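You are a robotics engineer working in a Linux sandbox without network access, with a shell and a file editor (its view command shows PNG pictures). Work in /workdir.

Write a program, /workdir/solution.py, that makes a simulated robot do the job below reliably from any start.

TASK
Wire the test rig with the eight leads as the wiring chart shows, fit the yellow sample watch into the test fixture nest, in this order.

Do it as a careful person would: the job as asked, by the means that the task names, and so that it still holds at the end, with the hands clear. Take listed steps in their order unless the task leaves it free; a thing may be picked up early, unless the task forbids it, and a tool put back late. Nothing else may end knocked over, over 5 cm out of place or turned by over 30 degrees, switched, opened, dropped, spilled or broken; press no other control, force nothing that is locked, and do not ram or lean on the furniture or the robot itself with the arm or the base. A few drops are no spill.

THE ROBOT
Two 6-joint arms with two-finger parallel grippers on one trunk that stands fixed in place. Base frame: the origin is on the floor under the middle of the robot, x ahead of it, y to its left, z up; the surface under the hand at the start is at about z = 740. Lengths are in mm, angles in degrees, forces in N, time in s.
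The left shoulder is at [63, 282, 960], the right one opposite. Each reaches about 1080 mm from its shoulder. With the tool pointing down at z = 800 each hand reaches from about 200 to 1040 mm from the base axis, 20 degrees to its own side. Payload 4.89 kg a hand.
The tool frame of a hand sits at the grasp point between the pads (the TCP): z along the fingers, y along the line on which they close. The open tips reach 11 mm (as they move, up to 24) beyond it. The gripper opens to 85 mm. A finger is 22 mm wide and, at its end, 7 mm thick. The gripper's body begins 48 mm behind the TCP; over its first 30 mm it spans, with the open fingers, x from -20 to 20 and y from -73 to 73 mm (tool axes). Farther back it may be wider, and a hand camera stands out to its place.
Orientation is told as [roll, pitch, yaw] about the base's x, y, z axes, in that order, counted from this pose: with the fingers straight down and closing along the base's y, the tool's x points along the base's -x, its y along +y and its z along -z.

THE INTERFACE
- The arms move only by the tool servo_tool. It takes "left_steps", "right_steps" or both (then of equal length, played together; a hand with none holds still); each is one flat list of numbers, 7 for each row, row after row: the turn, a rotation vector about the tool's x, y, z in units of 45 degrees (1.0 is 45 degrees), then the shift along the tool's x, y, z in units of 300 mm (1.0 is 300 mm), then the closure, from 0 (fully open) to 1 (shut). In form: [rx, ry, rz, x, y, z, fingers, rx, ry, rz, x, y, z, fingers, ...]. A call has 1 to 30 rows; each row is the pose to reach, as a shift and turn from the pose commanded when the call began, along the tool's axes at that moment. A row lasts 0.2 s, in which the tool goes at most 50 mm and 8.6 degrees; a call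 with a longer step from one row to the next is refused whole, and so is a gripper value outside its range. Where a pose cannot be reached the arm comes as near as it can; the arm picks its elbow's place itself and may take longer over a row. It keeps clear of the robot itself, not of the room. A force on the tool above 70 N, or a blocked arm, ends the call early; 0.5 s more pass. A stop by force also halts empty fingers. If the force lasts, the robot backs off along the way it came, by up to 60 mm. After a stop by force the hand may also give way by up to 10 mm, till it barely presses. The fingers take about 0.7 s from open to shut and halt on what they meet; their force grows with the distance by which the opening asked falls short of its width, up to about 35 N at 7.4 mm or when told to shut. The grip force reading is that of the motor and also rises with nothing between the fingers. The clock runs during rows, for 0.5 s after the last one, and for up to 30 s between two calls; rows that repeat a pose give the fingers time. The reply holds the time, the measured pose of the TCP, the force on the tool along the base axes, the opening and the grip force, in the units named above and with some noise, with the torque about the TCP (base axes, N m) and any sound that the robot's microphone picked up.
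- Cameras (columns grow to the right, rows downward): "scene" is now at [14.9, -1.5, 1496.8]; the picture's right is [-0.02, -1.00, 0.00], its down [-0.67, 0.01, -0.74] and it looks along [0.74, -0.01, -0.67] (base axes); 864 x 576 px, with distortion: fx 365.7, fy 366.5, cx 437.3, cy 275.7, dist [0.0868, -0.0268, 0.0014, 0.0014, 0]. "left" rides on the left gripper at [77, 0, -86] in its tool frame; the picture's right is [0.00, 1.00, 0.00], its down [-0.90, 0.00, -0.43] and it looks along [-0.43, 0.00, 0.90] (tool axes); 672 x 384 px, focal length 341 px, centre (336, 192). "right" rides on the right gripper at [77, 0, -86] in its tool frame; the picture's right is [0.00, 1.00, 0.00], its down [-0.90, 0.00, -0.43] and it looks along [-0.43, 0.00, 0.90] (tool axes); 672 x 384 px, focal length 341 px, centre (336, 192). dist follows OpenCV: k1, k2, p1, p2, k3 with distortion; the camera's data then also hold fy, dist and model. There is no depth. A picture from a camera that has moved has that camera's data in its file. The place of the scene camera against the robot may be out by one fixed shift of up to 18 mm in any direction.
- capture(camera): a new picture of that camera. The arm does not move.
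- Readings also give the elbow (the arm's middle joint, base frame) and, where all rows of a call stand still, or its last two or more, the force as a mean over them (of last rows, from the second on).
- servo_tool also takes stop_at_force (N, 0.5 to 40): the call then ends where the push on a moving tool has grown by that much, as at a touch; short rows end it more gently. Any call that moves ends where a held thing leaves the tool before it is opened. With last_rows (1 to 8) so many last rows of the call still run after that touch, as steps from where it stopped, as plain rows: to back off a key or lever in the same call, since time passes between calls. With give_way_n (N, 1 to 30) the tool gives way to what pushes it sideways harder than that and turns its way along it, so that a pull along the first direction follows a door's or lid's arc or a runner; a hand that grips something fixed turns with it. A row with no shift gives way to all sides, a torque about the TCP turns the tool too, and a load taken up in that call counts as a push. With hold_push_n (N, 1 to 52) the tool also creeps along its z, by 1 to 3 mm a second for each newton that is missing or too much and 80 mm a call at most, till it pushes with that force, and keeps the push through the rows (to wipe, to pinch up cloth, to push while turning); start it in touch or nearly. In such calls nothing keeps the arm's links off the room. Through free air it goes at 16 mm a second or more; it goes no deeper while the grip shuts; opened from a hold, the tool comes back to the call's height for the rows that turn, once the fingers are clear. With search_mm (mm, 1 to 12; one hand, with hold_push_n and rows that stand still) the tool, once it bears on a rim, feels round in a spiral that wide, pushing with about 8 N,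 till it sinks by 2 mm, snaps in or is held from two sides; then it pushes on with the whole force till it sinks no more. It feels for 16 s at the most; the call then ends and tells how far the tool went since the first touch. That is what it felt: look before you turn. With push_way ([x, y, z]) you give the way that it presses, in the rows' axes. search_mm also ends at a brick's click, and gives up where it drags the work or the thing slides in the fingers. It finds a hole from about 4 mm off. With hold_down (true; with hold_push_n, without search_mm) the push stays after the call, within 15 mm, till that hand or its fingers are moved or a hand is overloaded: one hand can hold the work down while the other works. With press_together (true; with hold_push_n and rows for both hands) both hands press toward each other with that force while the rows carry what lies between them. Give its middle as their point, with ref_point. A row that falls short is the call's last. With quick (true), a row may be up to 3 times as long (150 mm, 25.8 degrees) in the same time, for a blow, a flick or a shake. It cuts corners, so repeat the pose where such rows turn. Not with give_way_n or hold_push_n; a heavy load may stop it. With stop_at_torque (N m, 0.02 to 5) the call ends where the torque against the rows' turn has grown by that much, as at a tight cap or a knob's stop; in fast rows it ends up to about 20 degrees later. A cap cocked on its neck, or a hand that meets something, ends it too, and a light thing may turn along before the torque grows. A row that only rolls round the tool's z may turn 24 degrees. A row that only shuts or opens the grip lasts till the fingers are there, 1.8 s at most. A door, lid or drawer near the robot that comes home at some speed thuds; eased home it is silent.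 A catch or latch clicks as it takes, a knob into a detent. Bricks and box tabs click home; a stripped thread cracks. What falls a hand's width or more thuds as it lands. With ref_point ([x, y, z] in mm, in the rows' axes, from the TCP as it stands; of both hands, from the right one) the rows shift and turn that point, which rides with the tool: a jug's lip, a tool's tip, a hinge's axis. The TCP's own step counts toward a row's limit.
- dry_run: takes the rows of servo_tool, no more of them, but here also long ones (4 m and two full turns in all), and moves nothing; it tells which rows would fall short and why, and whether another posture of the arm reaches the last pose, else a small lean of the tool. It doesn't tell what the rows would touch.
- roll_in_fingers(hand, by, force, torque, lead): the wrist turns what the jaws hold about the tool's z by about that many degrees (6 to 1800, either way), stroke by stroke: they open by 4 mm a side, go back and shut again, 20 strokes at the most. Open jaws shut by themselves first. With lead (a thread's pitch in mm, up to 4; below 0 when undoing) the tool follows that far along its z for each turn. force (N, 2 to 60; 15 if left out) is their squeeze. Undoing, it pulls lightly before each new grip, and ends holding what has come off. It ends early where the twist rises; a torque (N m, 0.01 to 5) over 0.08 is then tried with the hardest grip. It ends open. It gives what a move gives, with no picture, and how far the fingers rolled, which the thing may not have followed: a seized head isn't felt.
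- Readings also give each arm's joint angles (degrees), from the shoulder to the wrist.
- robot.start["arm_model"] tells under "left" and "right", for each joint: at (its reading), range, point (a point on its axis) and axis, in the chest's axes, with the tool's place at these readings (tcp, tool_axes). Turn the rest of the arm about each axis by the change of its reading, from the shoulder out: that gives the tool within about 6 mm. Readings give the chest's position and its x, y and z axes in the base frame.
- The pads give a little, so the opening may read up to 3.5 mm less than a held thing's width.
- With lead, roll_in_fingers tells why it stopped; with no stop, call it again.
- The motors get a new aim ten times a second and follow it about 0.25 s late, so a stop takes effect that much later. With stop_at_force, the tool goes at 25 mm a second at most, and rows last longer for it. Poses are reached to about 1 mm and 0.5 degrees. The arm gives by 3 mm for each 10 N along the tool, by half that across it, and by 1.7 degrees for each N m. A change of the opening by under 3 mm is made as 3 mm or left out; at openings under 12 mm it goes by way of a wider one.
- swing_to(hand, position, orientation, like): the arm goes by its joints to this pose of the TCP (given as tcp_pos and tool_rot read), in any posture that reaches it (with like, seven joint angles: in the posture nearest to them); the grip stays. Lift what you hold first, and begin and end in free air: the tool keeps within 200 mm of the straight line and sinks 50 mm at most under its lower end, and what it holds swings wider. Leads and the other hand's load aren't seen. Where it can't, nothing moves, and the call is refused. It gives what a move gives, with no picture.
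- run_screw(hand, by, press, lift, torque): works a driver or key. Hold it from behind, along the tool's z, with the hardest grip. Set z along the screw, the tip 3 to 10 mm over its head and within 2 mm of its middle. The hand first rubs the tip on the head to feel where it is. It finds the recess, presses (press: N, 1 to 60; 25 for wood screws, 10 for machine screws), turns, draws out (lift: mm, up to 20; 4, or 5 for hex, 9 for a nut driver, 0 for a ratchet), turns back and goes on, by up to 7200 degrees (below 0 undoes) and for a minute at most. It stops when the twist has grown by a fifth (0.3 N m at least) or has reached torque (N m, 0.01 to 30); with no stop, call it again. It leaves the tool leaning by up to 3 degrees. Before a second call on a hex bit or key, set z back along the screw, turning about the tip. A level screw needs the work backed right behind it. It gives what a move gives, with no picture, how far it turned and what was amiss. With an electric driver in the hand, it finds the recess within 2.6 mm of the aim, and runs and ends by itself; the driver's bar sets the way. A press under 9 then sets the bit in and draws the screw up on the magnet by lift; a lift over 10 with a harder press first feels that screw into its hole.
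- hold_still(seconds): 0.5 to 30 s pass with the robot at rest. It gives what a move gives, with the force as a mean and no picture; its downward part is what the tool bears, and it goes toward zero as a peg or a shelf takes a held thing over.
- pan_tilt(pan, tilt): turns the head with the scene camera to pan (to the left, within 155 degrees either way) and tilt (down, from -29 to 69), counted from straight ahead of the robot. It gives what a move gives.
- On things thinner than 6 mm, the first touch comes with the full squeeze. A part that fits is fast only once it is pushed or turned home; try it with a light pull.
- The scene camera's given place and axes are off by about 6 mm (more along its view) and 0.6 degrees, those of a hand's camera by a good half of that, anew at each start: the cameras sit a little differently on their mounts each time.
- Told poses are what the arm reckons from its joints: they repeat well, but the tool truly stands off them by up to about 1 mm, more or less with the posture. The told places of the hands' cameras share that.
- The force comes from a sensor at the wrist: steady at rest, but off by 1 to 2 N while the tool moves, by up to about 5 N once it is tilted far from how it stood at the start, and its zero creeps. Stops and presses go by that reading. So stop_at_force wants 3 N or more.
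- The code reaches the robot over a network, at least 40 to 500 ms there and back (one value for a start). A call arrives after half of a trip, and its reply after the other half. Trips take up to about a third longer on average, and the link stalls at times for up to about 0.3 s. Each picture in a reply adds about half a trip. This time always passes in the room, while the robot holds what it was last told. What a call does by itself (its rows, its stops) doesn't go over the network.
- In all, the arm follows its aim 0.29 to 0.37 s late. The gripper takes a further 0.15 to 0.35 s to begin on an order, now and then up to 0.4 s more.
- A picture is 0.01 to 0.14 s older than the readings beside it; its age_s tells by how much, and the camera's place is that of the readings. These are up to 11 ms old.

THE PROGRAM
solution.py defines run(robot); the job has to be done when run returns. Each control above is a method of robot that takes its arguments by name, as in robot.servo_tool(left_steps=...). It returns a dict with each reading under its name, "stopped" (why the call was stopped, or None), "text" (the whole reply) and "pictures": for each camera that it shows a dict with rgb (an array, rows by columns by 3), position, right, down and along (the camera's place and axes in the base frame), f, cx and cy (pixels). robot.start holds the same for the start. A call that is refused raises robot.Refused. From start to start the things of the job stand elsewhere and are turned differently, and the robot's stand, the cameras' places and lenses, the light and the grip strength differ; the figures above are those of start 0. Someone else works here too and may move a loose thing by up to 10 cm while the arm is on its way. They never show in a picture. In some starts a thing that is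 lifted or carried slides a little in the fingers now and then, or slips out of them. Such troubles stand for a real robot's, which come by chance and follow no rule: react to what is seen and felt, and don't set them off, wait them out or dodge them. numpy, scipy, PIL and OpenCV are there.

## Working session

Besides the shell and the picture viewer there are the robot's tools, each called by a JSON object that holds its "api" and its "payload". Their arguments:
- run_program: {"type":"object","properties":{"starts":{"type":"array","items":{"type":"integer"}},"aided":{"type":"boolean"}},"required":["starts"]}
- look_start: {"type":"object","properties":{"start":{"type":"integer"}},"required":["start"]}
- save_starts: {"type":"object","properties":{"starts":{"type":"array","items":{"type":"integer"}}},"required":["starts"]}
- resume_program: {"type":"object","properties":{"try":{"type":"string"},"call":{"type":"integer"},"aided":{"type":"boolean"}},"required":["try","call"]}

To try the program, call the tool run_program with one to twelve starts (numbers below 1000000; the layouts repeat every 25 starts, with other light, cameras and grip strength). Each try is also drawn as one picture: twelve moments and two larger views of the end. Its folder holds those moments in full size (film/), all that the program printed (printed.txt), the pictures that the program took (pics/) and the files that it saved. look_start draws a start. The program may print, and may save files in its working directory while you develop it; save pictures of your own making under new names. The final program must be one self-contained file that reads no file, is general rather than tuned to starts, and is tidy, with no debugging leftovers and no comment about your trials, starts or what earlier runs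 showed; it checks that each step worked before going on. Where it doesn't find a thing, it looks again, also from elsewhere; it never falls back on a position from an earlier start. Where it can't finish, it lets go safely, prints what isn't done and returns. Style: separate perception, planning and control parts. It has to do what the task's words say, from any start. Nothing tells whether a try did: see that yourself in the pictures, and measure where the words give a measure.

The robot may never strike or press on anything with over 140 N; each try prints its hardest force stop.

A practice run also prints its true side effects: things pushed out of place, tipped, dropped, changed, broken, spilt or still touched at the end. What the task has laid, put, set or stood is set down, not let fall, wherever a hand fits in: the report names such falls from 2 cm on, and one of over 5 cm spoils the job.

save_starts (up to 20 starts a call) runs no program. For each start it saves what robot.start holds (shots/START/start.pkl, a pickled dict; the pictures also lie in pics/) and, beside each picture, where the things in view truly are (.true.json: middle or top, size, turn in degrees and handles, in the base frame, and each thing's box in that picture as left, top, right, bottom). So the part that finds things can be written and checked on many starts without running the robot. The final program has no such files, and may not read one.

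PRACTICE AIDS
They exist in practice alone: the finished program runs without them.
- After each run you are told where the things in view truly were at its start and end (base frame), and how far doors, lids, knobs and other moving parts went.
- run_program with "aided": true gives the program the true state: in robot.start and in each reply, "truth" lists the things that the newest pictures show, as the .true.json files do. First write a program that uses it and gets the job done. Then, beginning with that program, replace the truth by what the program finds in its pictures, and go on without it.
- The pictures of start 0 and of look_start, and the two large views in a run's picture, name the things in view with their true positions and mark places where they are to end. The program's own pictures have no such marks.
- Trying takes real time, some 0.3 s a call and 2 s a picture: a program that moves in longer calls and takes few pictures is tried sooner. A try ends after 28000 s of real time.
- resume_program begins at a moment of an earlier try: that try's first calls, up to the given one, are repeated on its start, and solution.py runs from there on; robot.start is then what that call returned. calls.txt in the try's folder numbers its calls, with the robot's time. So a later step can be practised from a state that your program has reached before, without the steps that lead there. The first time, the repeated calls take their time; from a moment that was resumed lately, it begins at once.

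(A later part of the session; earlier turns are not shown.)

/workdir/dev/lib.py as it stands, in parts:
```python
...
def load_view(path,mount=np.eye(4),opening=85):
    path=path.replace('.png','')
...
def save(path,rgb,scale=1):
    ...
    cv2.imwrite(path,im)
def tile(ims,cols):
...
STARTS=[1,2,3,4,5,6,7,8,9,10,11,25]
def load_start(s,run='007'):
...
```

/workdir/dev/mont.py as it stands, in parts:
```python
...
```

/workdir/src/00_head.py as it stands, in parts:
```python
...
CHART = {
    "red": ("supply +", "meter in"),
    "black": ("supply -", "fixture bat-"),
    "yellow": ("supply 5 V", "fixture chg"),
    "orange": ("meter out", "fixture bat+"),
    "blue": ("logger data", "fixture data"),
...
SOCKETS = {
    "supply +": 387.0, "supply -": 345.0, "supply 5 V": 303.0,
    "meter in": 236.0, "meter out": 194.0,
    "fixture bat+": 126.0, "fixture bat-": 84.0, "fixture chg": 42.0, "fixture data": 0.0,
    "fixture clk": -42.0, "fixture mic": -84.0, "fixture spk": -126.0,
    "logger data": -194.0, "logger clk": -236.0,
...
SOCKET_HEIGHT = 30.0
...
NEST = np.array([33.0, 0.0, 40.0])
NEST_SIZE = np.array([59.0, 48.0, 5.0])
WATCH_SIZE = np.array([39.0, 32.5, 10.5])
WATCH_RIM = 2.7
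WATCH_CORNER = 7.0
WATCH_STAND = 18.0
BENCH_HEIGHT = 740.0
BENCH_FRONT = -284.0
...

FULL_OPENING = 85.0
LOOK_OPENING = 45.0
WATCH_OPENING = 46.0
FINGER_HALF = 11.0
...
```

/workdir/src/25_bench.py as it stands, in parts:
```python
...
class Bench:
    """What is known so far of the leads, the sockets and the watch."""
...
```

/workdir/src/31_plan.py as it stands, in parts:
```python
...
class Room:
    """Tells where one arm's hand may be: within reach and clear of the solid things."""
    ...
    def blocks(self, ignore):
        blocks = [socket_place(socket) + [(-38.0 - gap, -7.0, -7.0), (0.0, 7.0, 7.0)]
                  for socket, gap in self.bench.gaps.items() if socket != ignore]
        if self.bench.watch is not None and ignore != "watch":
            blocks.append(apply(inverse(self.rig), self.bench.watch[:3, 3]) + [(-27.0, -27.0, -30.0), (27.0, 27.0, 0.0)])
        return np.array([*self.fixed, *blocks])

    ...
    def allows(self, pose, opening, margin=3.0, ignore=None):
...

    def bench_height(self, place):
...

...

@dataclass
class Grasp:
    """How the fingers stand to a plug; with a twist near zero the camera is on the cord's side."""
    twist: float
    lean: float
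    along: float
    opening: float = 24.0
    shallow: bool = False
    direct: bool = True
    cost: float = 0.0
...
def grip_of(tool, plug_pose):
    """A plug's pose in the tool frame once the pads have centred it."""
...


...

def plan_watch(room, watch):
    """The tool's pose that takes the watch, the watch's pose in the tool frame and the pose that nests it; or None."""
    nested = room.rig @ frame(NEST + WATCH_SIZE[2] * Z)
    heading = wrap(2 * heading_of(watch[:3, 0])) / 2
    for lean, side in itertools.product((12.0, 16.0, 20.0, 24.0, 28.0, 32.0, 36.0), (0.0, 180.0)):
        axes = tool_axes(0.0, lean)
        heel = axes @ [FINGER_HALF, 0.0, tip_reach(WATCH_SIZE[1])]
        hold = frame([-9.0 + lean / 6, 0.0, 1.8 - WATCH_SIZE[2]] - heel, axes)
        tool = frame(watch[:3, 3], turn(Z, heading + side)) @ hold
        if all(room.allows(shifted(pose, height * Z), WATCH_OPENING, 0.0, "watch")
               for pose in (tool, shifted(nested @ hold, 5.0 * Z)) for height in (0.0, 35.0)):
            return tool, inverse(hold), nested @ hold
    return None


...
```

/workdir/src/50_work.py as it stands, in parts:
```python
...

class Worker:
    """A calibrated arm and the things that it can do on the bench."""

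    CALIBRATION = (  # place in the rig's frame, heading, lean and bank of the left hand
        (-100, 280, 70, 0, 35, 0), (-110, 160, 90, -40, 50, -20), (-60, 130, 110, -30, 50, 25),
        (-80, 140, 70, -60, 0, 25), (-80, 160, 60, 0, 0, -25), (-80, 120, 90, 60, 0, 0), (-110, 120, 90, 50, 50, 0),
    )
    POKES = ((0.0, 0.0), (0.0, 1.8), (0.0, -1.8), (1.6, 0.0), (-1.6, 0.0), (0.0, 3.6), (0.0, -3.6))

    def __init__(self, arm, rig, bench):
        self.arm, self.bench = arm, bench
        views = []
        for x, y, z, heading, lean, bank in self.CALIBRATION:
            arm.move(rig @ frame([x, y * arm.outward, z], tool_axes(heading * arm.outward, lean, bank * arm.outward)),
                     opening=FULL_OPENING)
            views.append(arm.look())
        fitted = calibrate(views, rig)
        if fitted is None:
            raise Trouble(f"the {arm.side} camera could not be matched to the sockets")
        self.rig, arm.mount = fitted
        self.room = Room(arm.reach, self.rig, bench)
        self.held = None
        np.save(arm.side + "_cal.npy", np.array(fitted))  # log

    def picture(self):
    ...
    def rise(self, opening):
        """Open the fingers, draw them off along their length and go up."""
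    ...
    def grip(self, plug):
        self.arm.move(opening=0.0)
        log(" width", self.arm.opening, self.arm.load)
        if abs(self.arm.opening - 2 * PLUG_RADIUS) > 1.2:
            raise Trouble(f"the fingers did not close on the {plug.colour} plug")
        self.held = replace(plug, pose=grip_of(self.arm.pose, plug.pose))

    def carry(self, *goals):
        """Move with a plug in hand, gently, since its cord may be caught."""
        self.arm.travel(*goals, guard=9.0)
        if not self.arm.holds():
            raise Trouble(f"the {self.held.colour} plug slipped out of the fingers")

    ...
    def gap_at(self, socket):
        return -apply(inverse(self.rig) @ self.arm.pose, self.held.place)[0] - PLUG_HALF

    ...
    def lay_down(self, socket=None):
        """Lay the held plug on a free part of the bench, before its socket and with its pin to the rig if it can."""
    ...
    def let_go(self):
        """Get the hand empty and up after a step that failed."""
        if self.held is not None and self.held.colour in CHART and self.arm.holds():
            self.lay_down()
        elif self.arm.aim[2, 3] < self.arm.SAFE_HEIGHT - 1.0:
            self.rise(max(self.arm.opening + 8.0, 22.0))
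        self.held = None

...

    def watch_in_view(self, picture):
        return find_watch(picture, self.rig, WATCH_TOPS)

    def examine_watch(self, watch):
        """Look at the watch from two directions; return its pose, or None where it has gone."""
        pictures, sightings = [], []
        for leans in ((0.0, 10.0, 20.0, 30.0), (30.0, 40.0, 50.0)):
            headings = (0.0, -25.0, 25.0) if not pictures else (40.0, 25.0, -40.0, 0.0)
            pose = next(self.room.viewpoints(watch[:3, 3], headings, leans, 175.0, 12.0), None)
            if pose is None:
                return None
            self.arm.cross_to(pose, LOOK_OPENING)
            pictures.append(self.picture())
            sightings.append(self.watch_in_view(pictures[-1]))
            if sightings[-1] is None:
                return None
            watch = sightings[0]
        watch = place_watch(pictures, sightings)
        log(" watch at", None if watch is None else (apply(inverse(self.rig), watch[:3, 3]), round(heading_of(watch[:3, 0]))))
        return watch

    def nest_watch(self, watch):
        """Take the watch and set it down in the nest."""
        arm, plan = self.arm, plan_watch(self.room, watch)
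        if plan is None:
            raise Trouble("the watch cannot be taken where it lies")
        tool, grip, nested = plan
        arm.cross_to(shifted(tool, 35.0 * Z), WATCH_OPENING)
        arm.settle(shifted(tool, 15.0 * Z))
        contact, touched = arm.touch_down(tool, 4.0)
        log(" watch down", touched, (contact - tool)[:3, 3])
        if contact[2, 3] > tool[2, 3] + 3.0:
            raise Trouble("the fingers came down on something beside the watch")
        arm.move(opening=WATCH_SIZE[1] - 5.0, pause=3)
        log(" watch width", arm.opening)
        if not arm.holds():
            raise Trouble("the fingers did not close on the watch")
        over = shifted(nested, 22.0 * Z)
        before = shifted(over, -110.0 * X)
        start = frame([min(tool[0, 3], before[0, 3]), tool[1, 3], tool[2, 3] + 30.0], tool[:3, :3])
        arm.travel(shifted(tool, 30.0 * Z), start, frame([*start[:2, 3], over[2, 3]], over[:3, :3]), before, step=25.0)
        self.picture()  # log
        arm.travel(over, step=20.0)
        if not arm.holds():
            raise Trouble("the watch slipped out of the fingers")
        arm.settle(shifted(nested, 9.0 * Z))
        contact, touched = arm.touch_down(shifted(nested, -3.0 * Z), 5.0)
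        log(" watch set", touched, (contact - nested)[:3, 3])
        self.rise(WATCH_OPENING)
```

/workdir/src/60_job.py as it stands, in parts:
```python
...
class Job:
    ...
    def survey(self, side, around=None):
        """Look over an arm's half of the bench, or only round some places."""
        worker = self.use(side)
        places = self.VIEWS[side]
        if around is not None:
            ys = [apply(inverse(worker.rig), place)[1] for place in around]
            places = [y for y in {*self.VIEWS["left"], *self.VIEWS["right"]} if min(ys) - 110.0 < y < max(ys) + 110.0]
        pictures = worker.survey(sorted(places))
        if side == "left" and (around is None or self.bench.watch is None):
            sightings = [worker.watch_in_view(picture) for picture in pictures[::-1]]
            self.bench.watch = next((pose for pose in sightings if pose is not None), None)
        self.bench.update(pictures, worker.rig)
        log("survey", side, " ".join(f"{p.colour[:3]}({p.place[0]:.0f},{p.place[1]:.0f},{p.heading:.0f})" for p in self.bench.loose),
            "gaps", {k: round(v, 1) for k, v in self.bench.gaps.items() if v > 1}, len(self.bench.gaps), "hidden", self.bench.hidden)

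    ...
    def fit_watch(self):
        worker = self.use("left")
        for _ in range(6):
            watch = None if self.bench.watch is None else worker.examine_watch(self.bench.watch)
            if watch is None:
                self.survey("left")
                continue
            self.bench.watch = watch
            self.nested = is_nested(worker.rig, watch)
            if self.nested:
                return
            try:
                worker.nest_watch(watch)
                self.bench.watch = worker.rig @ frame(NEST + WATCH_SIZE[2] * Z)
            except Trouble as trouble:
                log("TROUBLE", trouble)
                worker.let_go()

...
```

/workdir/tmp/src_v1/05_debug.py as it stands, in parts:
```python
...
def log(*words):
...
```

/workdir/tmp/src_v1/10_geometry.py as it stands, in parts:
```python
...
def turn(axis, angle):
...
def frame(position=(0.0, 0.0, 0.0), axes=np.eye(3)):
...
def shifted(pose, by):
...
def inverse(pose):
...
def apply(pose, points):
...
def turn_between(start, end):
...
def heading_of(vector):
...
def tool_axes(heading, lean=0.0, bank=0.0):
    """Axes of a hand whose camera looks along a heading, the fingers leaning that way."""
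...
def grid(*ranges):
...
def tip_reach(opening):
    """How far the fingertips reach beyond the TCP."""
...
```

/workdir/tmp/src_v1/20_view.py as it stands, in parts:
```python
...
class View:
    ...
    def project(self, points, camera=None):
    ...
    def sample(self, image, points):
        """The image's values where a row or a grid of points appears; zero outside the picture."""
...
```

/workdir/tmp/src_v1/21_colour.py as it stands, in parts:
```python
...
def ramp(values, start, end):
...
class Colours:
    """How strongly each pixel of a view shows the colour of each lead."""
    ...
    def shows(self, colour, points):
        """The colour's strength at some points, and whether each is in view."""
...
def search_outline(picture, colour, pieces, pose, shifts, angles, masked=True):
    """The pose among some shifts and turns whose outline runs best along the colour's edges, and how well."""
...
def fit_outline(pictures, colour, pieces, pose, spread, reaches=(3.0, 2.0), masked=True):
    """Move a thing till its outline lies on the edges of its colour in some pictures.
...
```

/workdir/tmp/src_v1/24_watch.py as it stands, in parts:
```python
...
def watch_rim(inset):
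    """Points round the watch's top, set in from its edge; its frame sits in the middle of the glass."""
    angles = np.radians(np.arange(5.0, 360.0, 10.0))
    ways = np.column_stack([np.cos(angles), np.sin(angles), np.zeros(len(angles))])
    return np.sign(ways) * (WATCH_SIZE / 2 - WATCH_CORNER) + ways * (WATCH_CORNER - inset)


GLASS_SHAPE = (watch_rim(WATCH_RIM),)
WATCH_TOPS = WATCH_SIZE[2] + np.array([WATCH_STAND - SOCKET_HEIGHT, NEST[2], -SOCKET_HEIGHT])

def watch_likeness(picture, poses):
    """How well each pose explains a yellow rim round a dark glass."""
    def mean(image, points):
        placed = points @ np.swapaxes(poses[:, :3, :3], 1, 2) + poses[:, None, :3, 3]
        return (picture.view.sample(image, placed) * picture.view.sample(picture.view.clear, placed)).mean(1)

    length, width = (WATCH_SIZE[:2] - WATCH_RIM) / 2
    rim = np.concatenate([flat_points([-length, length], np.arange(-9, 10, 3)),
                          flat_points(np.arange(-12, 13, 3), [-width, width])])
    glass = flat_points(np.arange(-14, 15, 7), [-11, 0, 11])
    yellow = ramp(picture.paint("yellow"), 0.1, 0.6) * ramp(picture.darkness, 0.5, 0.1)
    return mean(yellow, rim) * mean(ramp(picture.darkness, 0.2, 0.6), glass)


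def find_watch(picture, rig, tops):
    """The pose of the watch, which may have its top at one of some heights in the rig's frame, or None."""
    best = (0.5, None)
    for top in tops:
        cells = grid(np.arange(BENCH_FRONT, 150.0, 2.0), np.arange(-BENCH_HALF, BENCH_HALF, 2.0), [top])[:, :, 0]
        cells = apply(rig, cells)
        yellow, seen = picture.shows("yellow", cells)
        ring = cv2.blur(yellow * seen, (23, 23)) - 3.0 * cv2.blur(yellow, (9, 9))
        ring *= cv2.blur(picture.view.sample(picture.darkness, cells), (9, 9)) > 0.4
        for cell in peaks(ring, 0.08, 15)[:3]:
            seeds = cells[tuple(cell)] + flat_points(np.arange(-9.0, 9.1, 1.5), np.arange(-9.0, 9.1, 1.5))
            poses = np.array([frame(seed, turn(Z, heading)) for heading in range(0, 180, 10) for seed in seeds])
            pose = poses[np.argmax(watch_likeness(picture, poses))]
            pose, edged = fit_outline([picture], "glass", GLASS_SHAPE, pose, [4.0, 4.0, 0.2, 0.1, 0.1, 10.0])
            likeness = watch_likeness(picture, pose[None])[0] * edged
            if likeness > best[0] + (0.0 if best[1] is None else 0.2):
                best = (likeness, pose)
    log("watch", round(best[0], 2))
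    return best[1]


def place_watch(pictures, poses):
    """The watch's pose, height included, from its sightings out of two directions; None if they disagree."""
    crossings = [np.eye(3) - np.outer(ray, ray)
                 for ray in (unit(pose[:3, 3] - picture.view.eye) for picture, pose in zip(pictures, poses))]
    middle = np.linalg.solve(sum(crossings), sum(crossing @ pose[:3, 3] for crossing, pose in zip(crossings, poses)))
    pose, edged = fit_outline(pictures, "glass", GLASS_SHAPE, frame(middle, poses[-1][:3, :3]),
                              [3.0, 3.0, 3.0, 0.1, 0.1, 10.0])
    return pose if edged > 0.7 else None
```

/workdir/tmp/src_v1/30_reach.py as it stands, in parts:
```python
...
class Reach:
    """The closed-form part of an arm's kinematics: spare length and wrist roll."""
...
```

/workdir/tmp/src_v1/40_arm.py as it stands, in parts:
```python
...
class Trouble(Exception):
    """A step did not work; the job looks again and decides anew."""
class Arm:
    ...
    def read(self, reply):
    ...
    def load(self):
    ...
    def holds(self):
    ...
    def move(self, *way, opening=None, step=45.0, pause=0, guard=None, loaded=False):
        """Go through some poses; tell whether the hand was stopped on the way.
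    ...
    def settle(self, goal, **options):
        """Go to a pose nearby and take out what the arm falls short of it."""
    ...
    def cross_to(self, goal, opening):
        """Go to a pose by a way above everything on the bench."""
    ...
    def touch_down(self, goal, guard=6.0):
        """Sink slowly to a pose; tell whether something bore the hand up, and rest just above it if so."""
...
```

```bash
cd /workdir && for s in 1 7; do cut -c1-200 runs/009_start$s/log.txt | grep -v '  pic' | head -24; done; ls runs/009_start1/pics/*.png | grep -v 000_ > tmp/l.txt; ls runs/009_start7/pics/*.png | grep -v 000_ > tmp/l2.txt;  python3 dev/mont.py tmp/m.png 2 1 $(sed -n '11,14p' tmp/l.txt) $(sed -n '11,12p' tmp/l2.txt)
```

```text
  45 watch 0.83
  46 watch 0.87
  46 watch 0.5
  49 survey left red(677,341,155) red(658,301,155) bla(745,169,-169) bla(753,126,-169) yel(787,324,-177) yel(787,368,-179) ora(728,266,-161) ora(741,224,-161) gaps {} 0 hidden set()
  60 watch 0.83
  65 watch 0.86
  65  watch at (array([-29.6, 458.5,  -1.4]), -5)
  75  watch down False [ 0.1 -0.1  0.2]
  78  watch width 32.7
  98   astray [ 1.1 -0.3  8.3] [ 3.4  0.4 12.1]
 101   astray [ 1.  -0.2  8.1] [ 1.6 -0.1 11.9]
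 106   STOP stopped in row 1 (left hand): the force on the tool changed by as much as was asked; the c [931.9  85.5 845.9] [ -2.4   0.6 -24.4]
 108  watch set True [ 0.2 -0.   8.8]
 115 watch 0.5
 128 watch 0.5
 128 watch 0.5
 129 watch 0.5
 131 survey left red(677,341,155) red(658,301,155) bla(745,169,-169) bla(753,125,-169) yel(787,323,-177) yel(787,368,-179) ora(728,266,-161) ora(741,224,-161) gaps {} 0 hidden set()
 145 watch 0.5
 145 watch 0.5
 146 watch 0.5
 148 survey left red(677,341,155) red(658,301,155) bla(745,169,-168) bla(753,126,-169) yel(787,323,-177) yel(787,368,-179) ora(728,266,-162) ora(741,224,-162) gaps {} 0 hidden set()
 160 watch 0.5
 161 watch 0.5
  53 watch 0.92
  53 watch 0.94
  53 watch 0.89
  57 survey left red(747,188,175) red(744,145,175) bla(736,9,-167) bla(744,-34,-169) yel(681,307,-153) yel(701,268,-152) ora(650,28,-174) ora(654,-16,-174) gaps {} 0 hidden set()
  67 watch 0.73
  73 watch 0.96
  73  watch at (array([-73.1, 451.8,  -0.9]), 8)
  82  watch down False [-0.2  0.3 -0.4]
  86  watch width 32.6
 107   astray [ 0.4  0.4 13.9] [ 0.1  0.9 17.8]
 110   astray [0.7 0.  4.4] [ 0.  -0.1 10.7]
 114   astray [ 0.4 -0.2  4.5] [2.6 3.8 2.6]
 115   STOP stopped in row 1 (left hand): the force on the tool changed by as much as was asked; the c [927.3 -65.7 850.2] [ -2.   -4.5 -32.4]
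 118  watch set True [ 0.5 -0.3 13.5]
 126 watch 0.5
 142 watch 0.5
 142 watch 0.5
 142 watch 0.5
 145 survey left red(744,145,175) red(747,189,175) bla(736,10,-168) bla(744,-34,-169) yel(701,268,-153) yel(681,307,-153) ora(650,28,-174) ora(654,-16,-174) gaps {} 0 hidden set()
 160 watch 0.5
 160 watch 0.5
 160 watch 0.5
 163 survey left red(744,145,175) red(747,189,176) bla(736,10,-168) bla(744,-33,-169) yel(681,306,-153) yel(701,268,-153) ora(650,29,-174) ora(654,-15,-174) gaps {} 0 hidden set()
 177 watch 0.5
```

View /workdir/tmp/m.png

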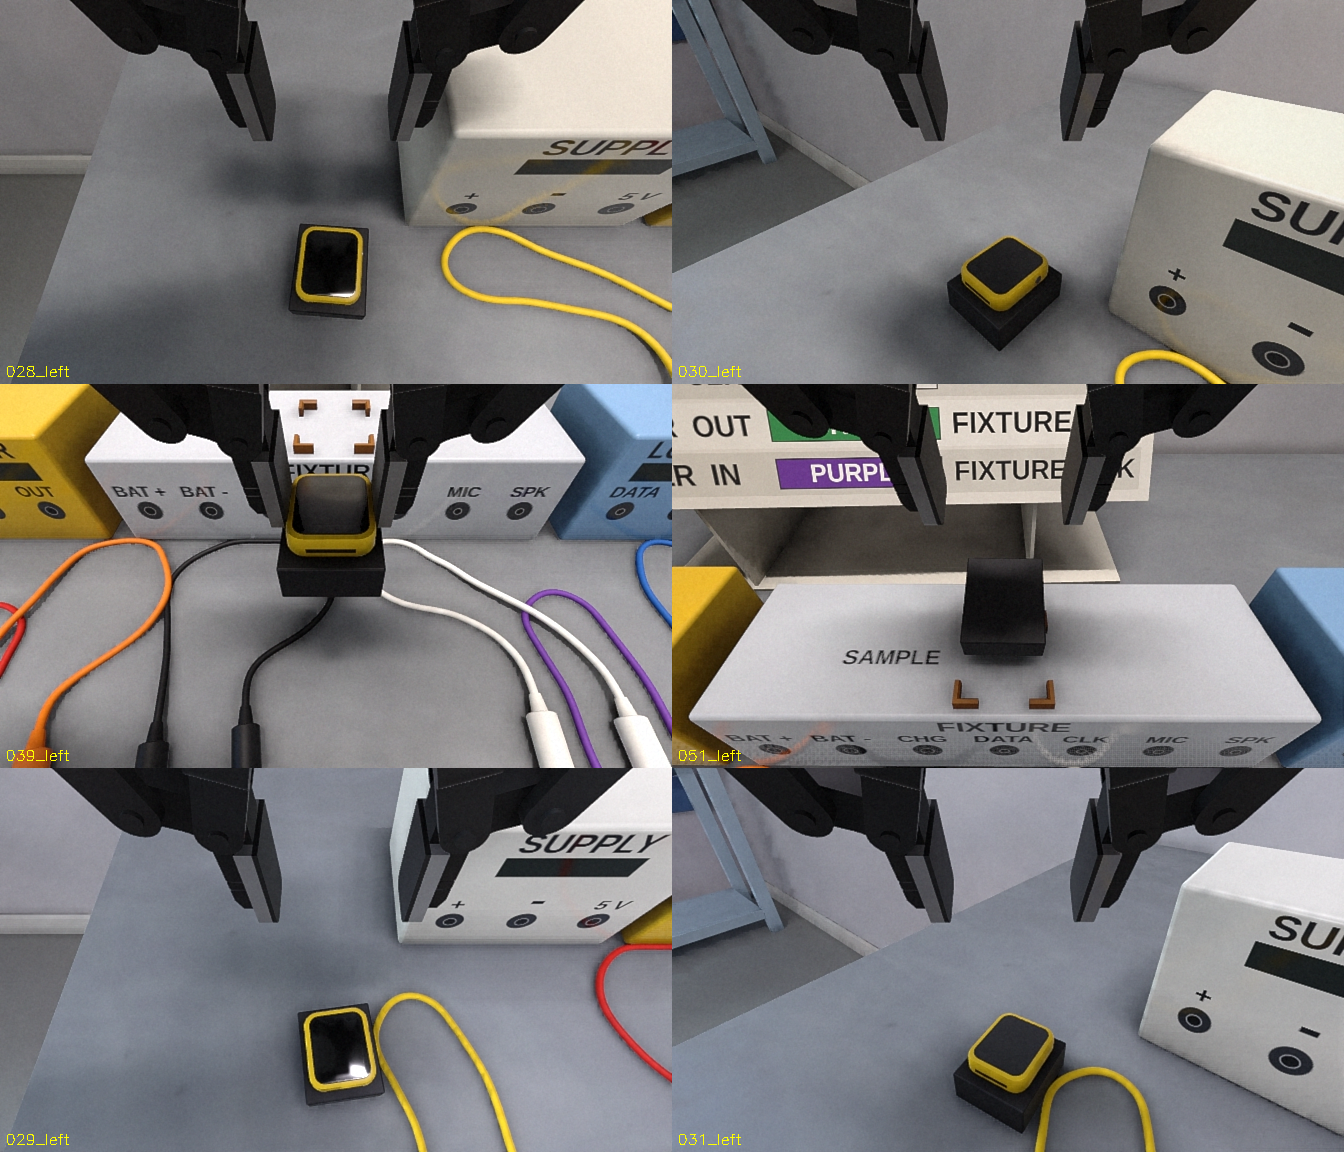

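```bash
cd /workdir && cat > dev/t9.py <<'E'
exec(open('/workdir/dev/lib.py').read())
ims=[]
def ortho(v,pose,z,half=45,sc=6):
    span=np.arange(half,-half,-1/sc)
    im=np.ascontiguousarray(v.sample(v.rgb,apply(pose,grid(span,span,[z])[:,:,0])))
    for k in range(-40,41,10):
        p=int((half-k)*sc)
        cv2.line(im,(p,0),(p,8),(0,255,0),1); cv2.line(im,(0,p),(8,p),(0,255,0),1)
    return im
def rect(im,a,b,col,half=45,sc=6):
    cv2.rectangle(im,(int((half-b)*sc),int((half-a)*sc)),(int((half+b)*sc),int((half+a)*sc)),col,1)
for s,names in ((1,('039','051')),(7,('041','054'))):
    rig,mount=np.load(f'runs/009_start{s}/left_cal.npy')
    fs=sorted(glob.glob(f'runs/009_start{s}/pics/*_left.png'))[1:]
    print([f[-12:-9] for f in fs[10:15]])
    for f in fs[12:14]:
        v=load_view(f,mount)
        im=ortho(v,rig@frame(NEST),5.0); rect(im,26,20.75,(255,0,0)); ims.append(im)
save('tmp/m.png',tile(ims,2))
E
python3 dev/t9.py; grep -o '"name": "[^"]*watch[^}]*}' -r shots/*/pics/*.true.json | head -3; grep -h -i -o '.\{60\}watch.\{200\}' -r start0/pics/*.json shots/0/ --include=*.json | head
```

```text
['028', '030', '039', '051', '053']
['029', '031', '040', '052', '055']
```

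View /workdir/tmp/m.png

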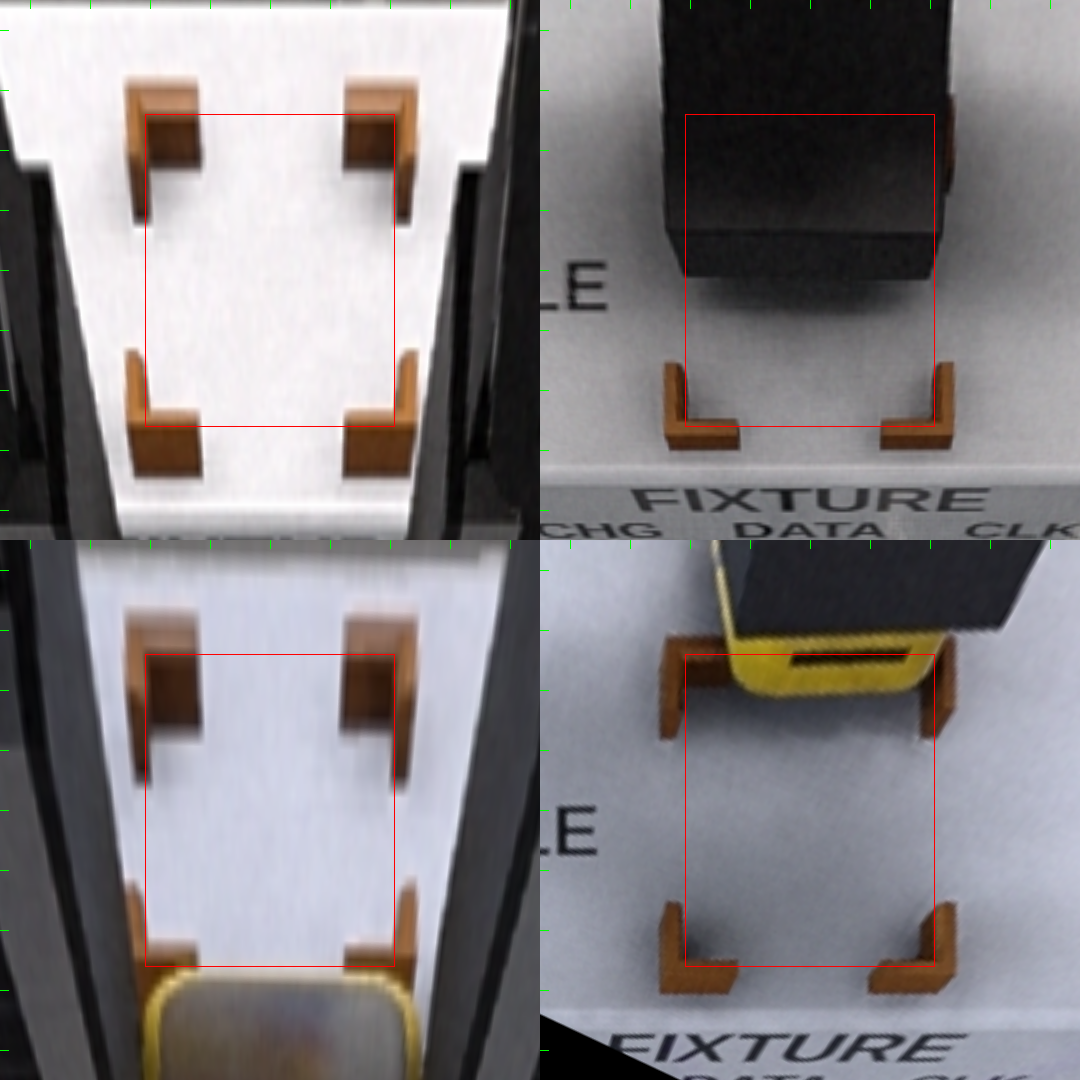

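```bash
cd /workdir && cat > dev/t10.py <<'E'
exec(open('/workdir/dev/lib.py').read())
def box(lo,hi): return grid([lo[0],hi[0]],[lo[1],hi[1]],[lo[2],hi[2]]).reshape(-1,3)
def nest(p):
    cx,cy,z0,a,b,t,l,h=p; out=[]
    for sx in (-1,1):
        for sy in (-1,1):
            for lo,hi in (((a,b+t-l,0),(a+t,b+t,h)),((a+t-l,b,0),(a+t,b+t,h))):
                out.append(box(lo,hi)*[sx,sy,1]+[cx,cy,z0])
    return out
def render(v,pose,pieces,x0,y0,w,h,k=6):
    m=np.zeros((h*k,w*k),np.uint8)
    for pc in pieces:
        px=((v.project(apply(pose,pc))-[x0,y0]+0.5)*k-0.5)*16
        cv2.fillConvexPoly(m,cv2.convexHull(px.astype(np.int32)),255,cv2.LINE_8,4)
    return cv2.GaussianBlur(cv2.resize(m,(w,h),interpolation=cv2.INTER_AREA).astype(np.float32)/255,(0,0),0.7)
data=[]
for s,names in ((1,('039','051','053')),(7,('040','052','055'))):
    rig,mount=np.load(f'runs/009_start{s}/left_cal.npy')
    for n in names:
        v=load_view(f'runs/009_start{s}/pics/{n}_left.png',mount)
        r,g,b=np.moveaxis(v.rgb,-1,0)
        brown=ramp((r-b)/(r+b+20),0.05,0.30)*((g<0.75*r+0.25*b+3))
        px=v.project(apply(rig,np.concatenate(nest([33,0,40,28,23,4,12,10]))))
        x0,y0=np.maximum(px.min(0).astype(int)-4,0); x1,y1=np.minimum(px.max(0).astype(int)+4,[672,384])
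        if x1-x0<20 or y1-y0<20: continue
        ok=(v.rgb.max(-1)>62)|(brown>0.5)
        ok&=~cv2.dilate(((g>0.75*r+0.25*b+3)&(r-b>40)).astype(np.uint8),np.ones((7,7),np.uint8)).astype(bool)
        data.append((v,rig,x0,y0,x1-x0,y1-y0,brown[y0:y1,x0:x1],ok[y0:y1,x0:x1]))
print(len(data))
def res(p): return np.concatenate([((render(v,rig,nest(p),x0,y0,w,h)-m)*ok).ravel() for v,rig,x0,y0,w,h,m,ok in data])
p=np.array([33,0,40,26,21,2.7,12,7.])
for it in range(12):
    r=res(p); J=np.column_stack([(res(p+0.2*e)-res(p-0.2*e))/0.4 for e in np.eye(8)])
    p=p-np.linalg.lstsq(J,r,rcond=None)[0]
print('cx,cy,z0,a,b,t,l,h',p,(res(p)**2).sum())
ims=[np.dstack([render(v,rig,nest(p),x0,y0,w,h)*255,m*255,ok*60]) for v,rig,x0,y0,w,h,m,ok in data]
save('tmp/m.png',tile(ims,3),2.5)
# block
ims=[]
for s,names,w in ((1,('028','030'),(-29.6,458.5,-1.4,-5)),(7,('029','031'),(-73.1,451.8,-0.9,8))):
    rig,mount=np.load(f'runs/009_start{s}/left_cal.npy')
    P=[Colours(load_view(f'runs/009_start{s}/pics/{n}_left.png',mount,45),rig) for n in names]
    pose=place_watch(P,[find_watch(q,rig,WATCH_TOPS) for q in P])
    print(apply(inverse(rig),pose[:3,3]),heading_of(pose[:3,0]))
    for q in P:
        v=q.view; c=v.project(pose[:3,3]-12*Z).astype(int); k=5
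        im=cv2.resize(np.clip(v.rgb[c[1]-65:c[1]+65,c[0]-65:c[0]+65]/255,0,1)**0.55*255,None,fx=k,fy=k,interpolation=cv2.INTER_CUBIC)
        for z in (-10.5,-28.5):
            px=(v.project(apply(pose,np.array([[1,1,0],[1,-1,0],[-1,-1,0],[-1,1,0]])*[23.5,20,0]+z*Z))-(c-65)+0.5)*k
            cv2.polylines(im,[px.astype(np.int32)],True,(255,0,0),1)
        ims.append(im[::-1,::-1])
save('tmp/m2.png',tile(ims,2))
E
python3 dev/t10.py
```

```text
6
cx,cy,z0,a,b,t,l,h [32.9  0.2 41.2 25.3 21.1  2.7 11.5  4.7] 435.97836
[-29.6 458.5  -1.4] -4.56982385476512
[-73.1 451.8  -0.9] 7.977821052880791
```

View /workdir/tmp/m2.png

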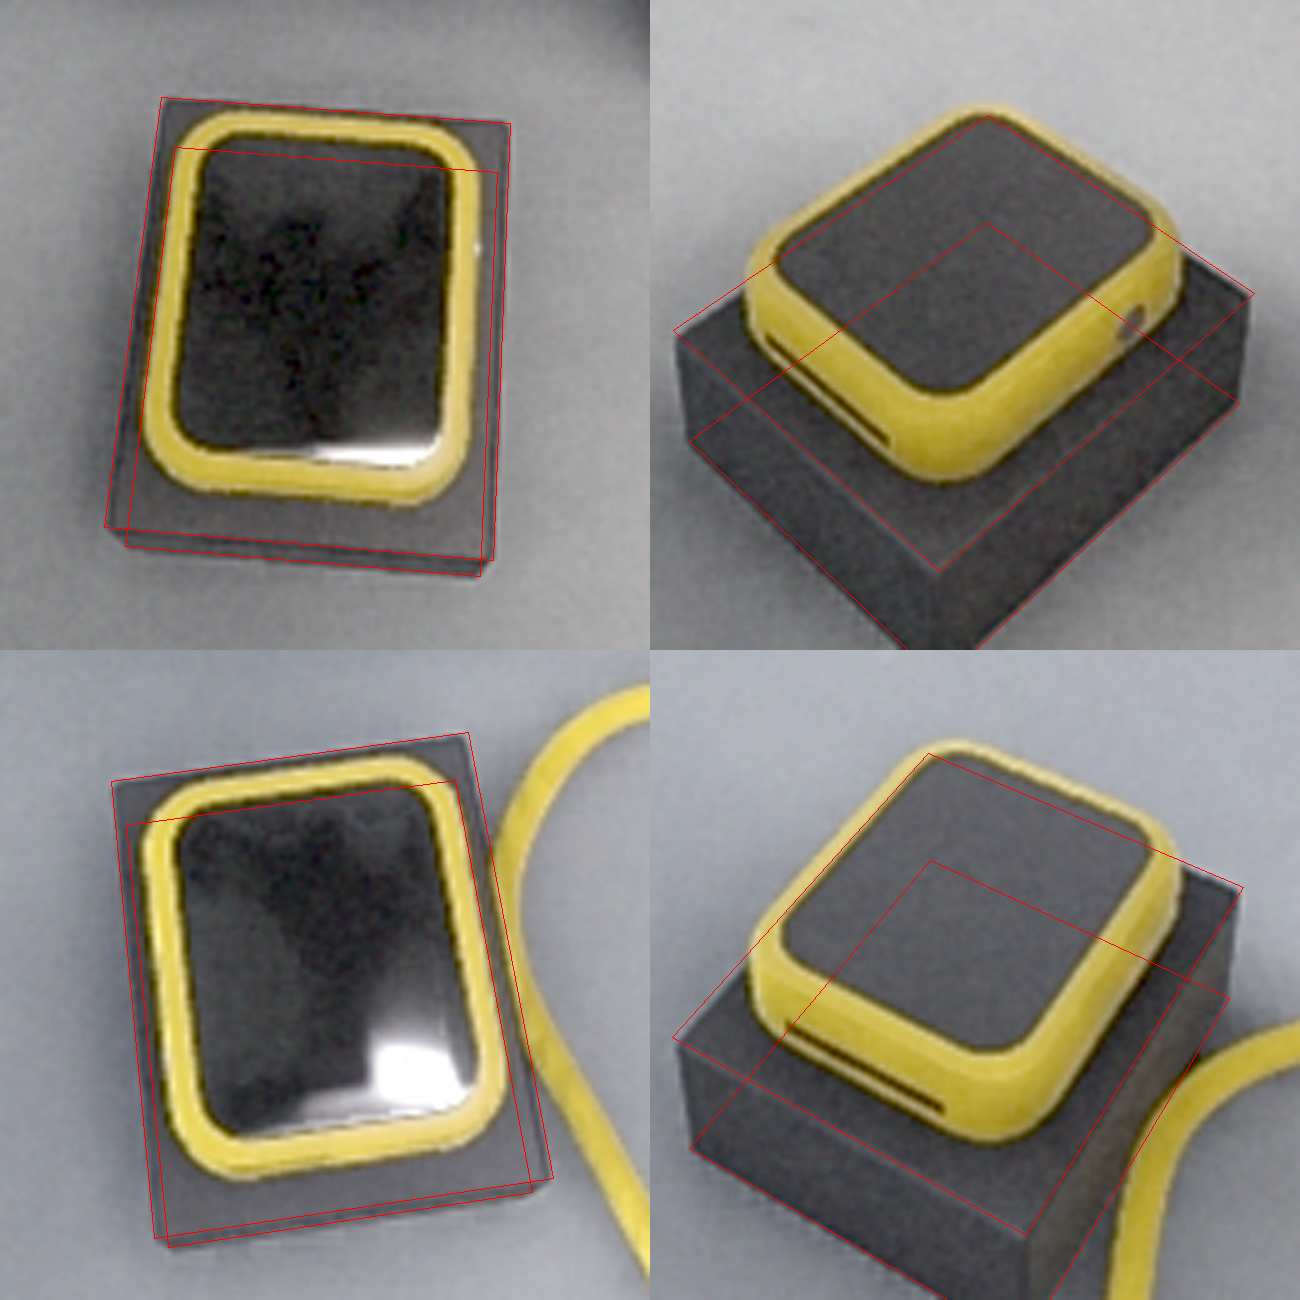

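```bash
cd /workdir && python3 - <<'E'
p='src/00_head.py'; s=open(p).read()
s=s.replace('''NEST_SIZE = np.array([59.0, 48.0, 5.0])
WATCH_SIZE = np.array([39.0, 32.5, 10.5])
WATCH_RIM = 2.7
WATCH_CORNER = 7.0
WATCH_STAND = 18.0
''','')
s=s.replace('''FULL_OPENING = 85.0''','''# The watch is fixed on a black base; its frame sits in the middle of the glass.
WATCH_CASE = np.array([39.0, 32.5, 0.0])
WATCH_BASE = np.array([47.0, 40.0, 18.0])
WATCH_HEIGHT = 28.5
WATCH_RIM = 2.7
WATCH_CORNER = 7.0

FULL_OPENING = 85.0''').replace("WATCH_OPENING = 46.0","WATCH_OPENING = 49.0")
open(p,'w').write(s)

p='src/24_watch.py'; s=open(p).read()
s=s.replace("edge; its frame sits in the middle of the glass.","edge.").replace("WATCH_SIZE / 2","WATCH_CASE / 2").replace("WATCH_SIZE[:2]","WATCH_CASE[:2]")
s=s.replace("WATCH_TOPS = WATCH_SIZE[2] + np.array([WATCH_STAND - SOCKET_HEIGHT, NEST[2], -SOCKET_HEIGHT])",
"WATCH_TOPS = (WATCH_HEIGHT - SOCKET_HEIGHT, WATCH_HEIGHT + NEST[2])\nNESTED = frame(NEST + WATCH_HEIGHT * Z)")
s=s.replace('''def find_watch(picture, rig, tops):
    """The pose of the watch, which may have its top at one of some heights in the rig's frame, or None."""''','''def find_watch(picture, rig):
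    """The pose of the watch, which may stand on the bench or on the fixture, or None."""''').replace("for top in tops:","for top in WATCH_TOPS:")
s=s.replace("[3.0, 3.0, 3.0, 0.1, 0.1, 10.0])\n    return pose if edged > 0.7 else None\n",'''[3.0, 3.0, 3.0, 6.0, 6.0, 10.0])
    log(" tilt", pose[2, :2] * 57.3, round(edged, 2))
    if edged < 0.7:
        return None
    level = pose[2, 2] > np.cos(np.radians(3.5))
    return frame(pose[:3, 3], turn(Z, heading_of(pose[:3, 0]))) if level else pose


def held_watch(picture, grip):
    """The pose of the held watch in the tool frame as a picture shows it, and how well it shows."""
    tool = picture.view.tool
    shifts = grid(np.arange(-8.0, 8.1, 1.0), [-0.7, 0.0, 0.7], np.arange(-8.0, 2.1, 1.0)).reshape(-1, 3)
    pose = search_outline(picture, "glass", GLASS_SHAPE, tool @ grip, shifts, (0,), masked=False)[0]
    pose, edged = fit_outline([picture], "glass", GLASS_SHAPE, pose, [3.0, 1.0, 3.0, 0.3, 4.0, 1.0], masked=False)
    return inverse(tool) @ pose, edged
''')
open(p,'w').write(s)

p='src/31_plan.py'; s=open(p).read()
a=s.index('def plan_watch')
s=s[:a]+'''def watch_hold(lean):
    """The tool's pose in the watch's frame, with the pads on the long sides of its base."""
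    axes = tool_axes(0.0, lean)
    heel = axes @ [FINGER_HALF, 0.0, tip_reach(WATCH_BASE[1])]
    return frame([lean / 6 - FINGER_HALF, 0.0, 5.0 - WATCH_HEIGHT] - heel, axes)


def plan_watch(room, watch):
    """The tool's pose that takes the watch so that it can be nested, and the watch's pose in the tool frame; or None."""
    ends = sorted((watch, watch @ frame(axes=turn(Z, 180.0))), key=lambda pose: -pose[0, 0])
    for lean, end in itertools.product(np.arange(8.0, 41.0, 4.0), ends):
        hold = watch_hold(lean)
        if all(room.allows(shifted(pose @ hold, height * Z), WATCH_OPENING, 1.0, "watch")
               for pose in (end, room.rig @ NESTED) for height in (0.0, 30.0)):
            return end @ hold, inverse(hold)
    return None


def is_nested(rig, watch):
    miss = inverse(rig @ NESTED) @ watch
    return bool(np.all(np.abs(miss[:3, 3]) < [3.0, 2.6, 2.0]) and abs(miss[0, 0]) > np.cos(np.radians(6.0)))
'''
s=s.replace("[(-27.0, -27.0, -30.0), (27.0, 27.0, 0.0)]","[(-30.0, -30.0, -30.0), (30.0, 30.0, 0.0)]")
open(p,'w').write(s)

p='src/50_work.py'; s=open(p).read()
s=s.replace('''    def watch_in_view(self, picture):
        return find_watch(picture, self.rig, WATCH_TOPS)

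''','').replace("self.watch_in_view(pictures[-1])","find_watch(pictures[-1], self.rig)")
a=s.index('    def nest_watch')
s=s[:a]+'''    def take_watch(self, watch):
        arm, plan = self.arm, plan_watch(self.room, watch)
        if plan is None:
            raise Trouble("the watch cannot be taken where it lies")
        tool, grip = plan
        arm.cross_to(shifted(tool, 35.0 * Z), WATCH_OPENING)
        arm.settle(shifted(tool, 16.0 * Z))
        contact, touched = arm.touch_down(tool, 4.0)
        log(" watch down", touched, (contact - tool)[:3, 3])
        if contact[2, 3] > tool[2, 3] + 4.0:
            raise Trouble("the fingers came down on something beside the watch")
        arm.move(opening=WATCH_BASE[1] - 9.0, pause=4)
        log(" watch width", arm.opening, arm.load)
        if abs(arm.opening - WATCH_BASE[1]) > 2.0:
            raise Trouble("the fingers did not close on the watch")
        self.held = Held("the watch", grip_of(arm.pose, tool @ grip))
        self.carry(shifted(arm.aim, 20.0 * Z))

    def bring_watch(self):
        """Carry the watch low over the free front of the bench, and then over the leads to its nest."""
        arm, over = self.arm, shifted(self.rig @ NESTED @ inverse(self.held.pose), 20.0 * Z)
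        if np.linalg.norm((over - arm.aim)[:3, 3]) > 60.0:
            low = max(self.room.bench_height(over[:3, 3]) + over[2, 3] - self.rig[2, 3] - NEST[2], arm.aim[2, 3])
            front = frame([over[0, 3] - 235.0, over[1, 3], low], over[:3, :3])
            back = frame([min(arm.aim[0, 3], front[0, 3]), arm.aim[1, 3], low], arm.aim[:3, :3])
            self.carry(back, front, shifted(over, -150.0 * X))
        self.carry(over)
        pose, edged = held_watch(self.picture(), self.held.pose)
        slip = inverse(self.held.pose) @ pose
        pitch = turn_between(self.held.pose, pose)[1]
        log(" watch held", slip[:3, 3], turn_between(self.held.pose, pose), round(edged, 2))
        if edged > 0.6 and (np.linalg.norm(slip[:3, 3]) > 2.5 or abs(pitch) > 4.0):
            self.held.pose = self.held.pose @ frame(slip[:3, 3] * [1, 0, 1], turn(Y, pitch * (abs(pitch) > 3.0)))

    def nest_watch(self):
        """Feel the held watch down between the corners of the nest, and let go of it."""
        arm, nested = self.arm, self.rig @ NESTED @ inverse(self.held.pose)
        for offset in (*self.NEST_TRIES, (0.0, 0.0)):
            goal = shifted(nested, [*offset, 0.0])
            arm.settle(shifted(goal, 9.5 * Z), step=8.0)
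            contact, touched = arm.touch_down(shifted(goal, -4.0 * Z), 4.0)
            log(" watch set", offset, touched, (contact - goal)[:3, 3])
            if contact[2, 3] < goal[2, 3] + 2.5:
                break
            arm.move(shifted(arm.aim, 4.0 * Z), step=8.0)
        arm.move(contact, step=2.0, loaded=True)
        self.rise(WATCH_OPENING)
'''
s=s.replace('''
    def __init__(self, arm, rig, bench):''','''    NEST_TRIES = ((0.0, 0.0), (2.0, 0.0), (-2.0, 0.0), (0.0, 1.5), (0.0, -1.5), (4.0, 0.0), (-4.0, 0.0))

    def __init__(self, arm, rig, bench):''')
s=s.replace('''class Worker:''','''@dataclass
class Held:
    """What the fingers hold: its name, its pose in the tool frame and, for a plug, its colour."""
    name: str
    pose: np.ndarray
    colour: str = None


class Worker:''')
s=s.replace('''self.held = replace(plug, pose=grip_of(self.arm.pose, plug.pose))''','''self.held = Held(f"the {plug.colour} plug", grip_of(self.arm.pose, plug.pose), plug.colour)''')
s=s.replace('''"""Move with a plug in hand, gently, since its cord may be caught."""''','''"""Move with a thing in hand, gently, since it may be caught in a cord."""''')
s=s.replace('''f"the {self.held.colour} plug slipped out of the fingers"''','''f"{self.held.name} slipped out of the fingers"''')
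s=s.replace("self.held.place)[0]","self.held.pose[:3, 3])[0]")
s=s.replace('''        if self.held is not None and self.held.colour in CHART and self.arm.holds():
            self.lay_down()
''','''        if self.held is not None and self.arm.holds():
            self.lay_down() if self.held.colour else self.set_down_watch()
''')
s+='''
    def set_down_watch(self):
        """Stand the held watch on what is below it."""
        arm = self.arm
        place = (arm.aim @ self.held.pose)[:3, 3]
        arm.touch_down(shifted(arm.aim, (self.room.bench_height(place) + WATCH_HEIGHT - 3.0 - place[2]) * Z), 4.0)
        self.rise(WATCH_OPENING)
'''
open(p,'w').write(s)

p='src/60_job.py'; s=open(p).read()
s=s.replace("worker.watch_in_view(picture)","find_watch(picture, worker.rig)")
s=s.replace('''                worker.nest_watch(watch)
                self.bench.watch = worker.rig @ frame(NEST + WATCH_SIZE[2] * Z)
''','''                worker.take_watch(watch)
                worker.bring_watch()
                worker.nest_watch()
                self.bench.watch = worker.rig @ NESTED
''')
open(p,'w').write(s)
E
sed -i 's/,WATCH_TOPS)/)/' dev/t*.py
cat > dev/t11.py <<'E'
exec(open('/workdir/dev/lib.py').read())
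S=pickle.load(open('/workdir/shots/0/start.pkl','rb'))
reach=Reach(S['arm_model']['left'],np.array(S['chest position']))
for s in STARTS:
    D=load_start(s); rig=D['left']['rig']
    w=[find_watch(Colours(v,rig),rig) for v in D['left']['over'][1:]]; w=[q for q in w if q is not None][-1]
    b=Bench(); b.gaps={k:0 for k in SOCKETS}; room=Room(reach,rig,b)
    out=''
    for h in range(0,180,15):
        pl=plan_watch(room,frame(w[:3,3],turn(Z,h)))
        out+=' --' if pl is None else ' %2d'%round(np.degrees(np.arccos(-pl[0][2,2])))
    print(s,round(rig[1,3]),apply(inverse(rig),w[:3,3]).round(),round(heading_of(w[:3,0])),out)
E
python3 dev/t11.py; ./dev/build.sh dev/x_watch.py
```

```text
1 85 [-29. 458.  -2.] -4  -- -- -- -- -- -- -- -- -- -- -- --
2 -15 [-121.  429.   -2.] 141  -- -- -- -- -- -- -- -- -- -- -- --Traceback (most recent call last):
  File "/workdir/dev/t11.py", line 6, in <module>
    w=[find_watch(Colours(v,rig),rig) for v in D['left']['over'][1:]]; w=[q for q in w if q is not None][-1]
                                                                         ~~~~~~~~~~~~~~~~~~~~~~~~~~~~~~~^^^^
IndexError: list index out of range
```

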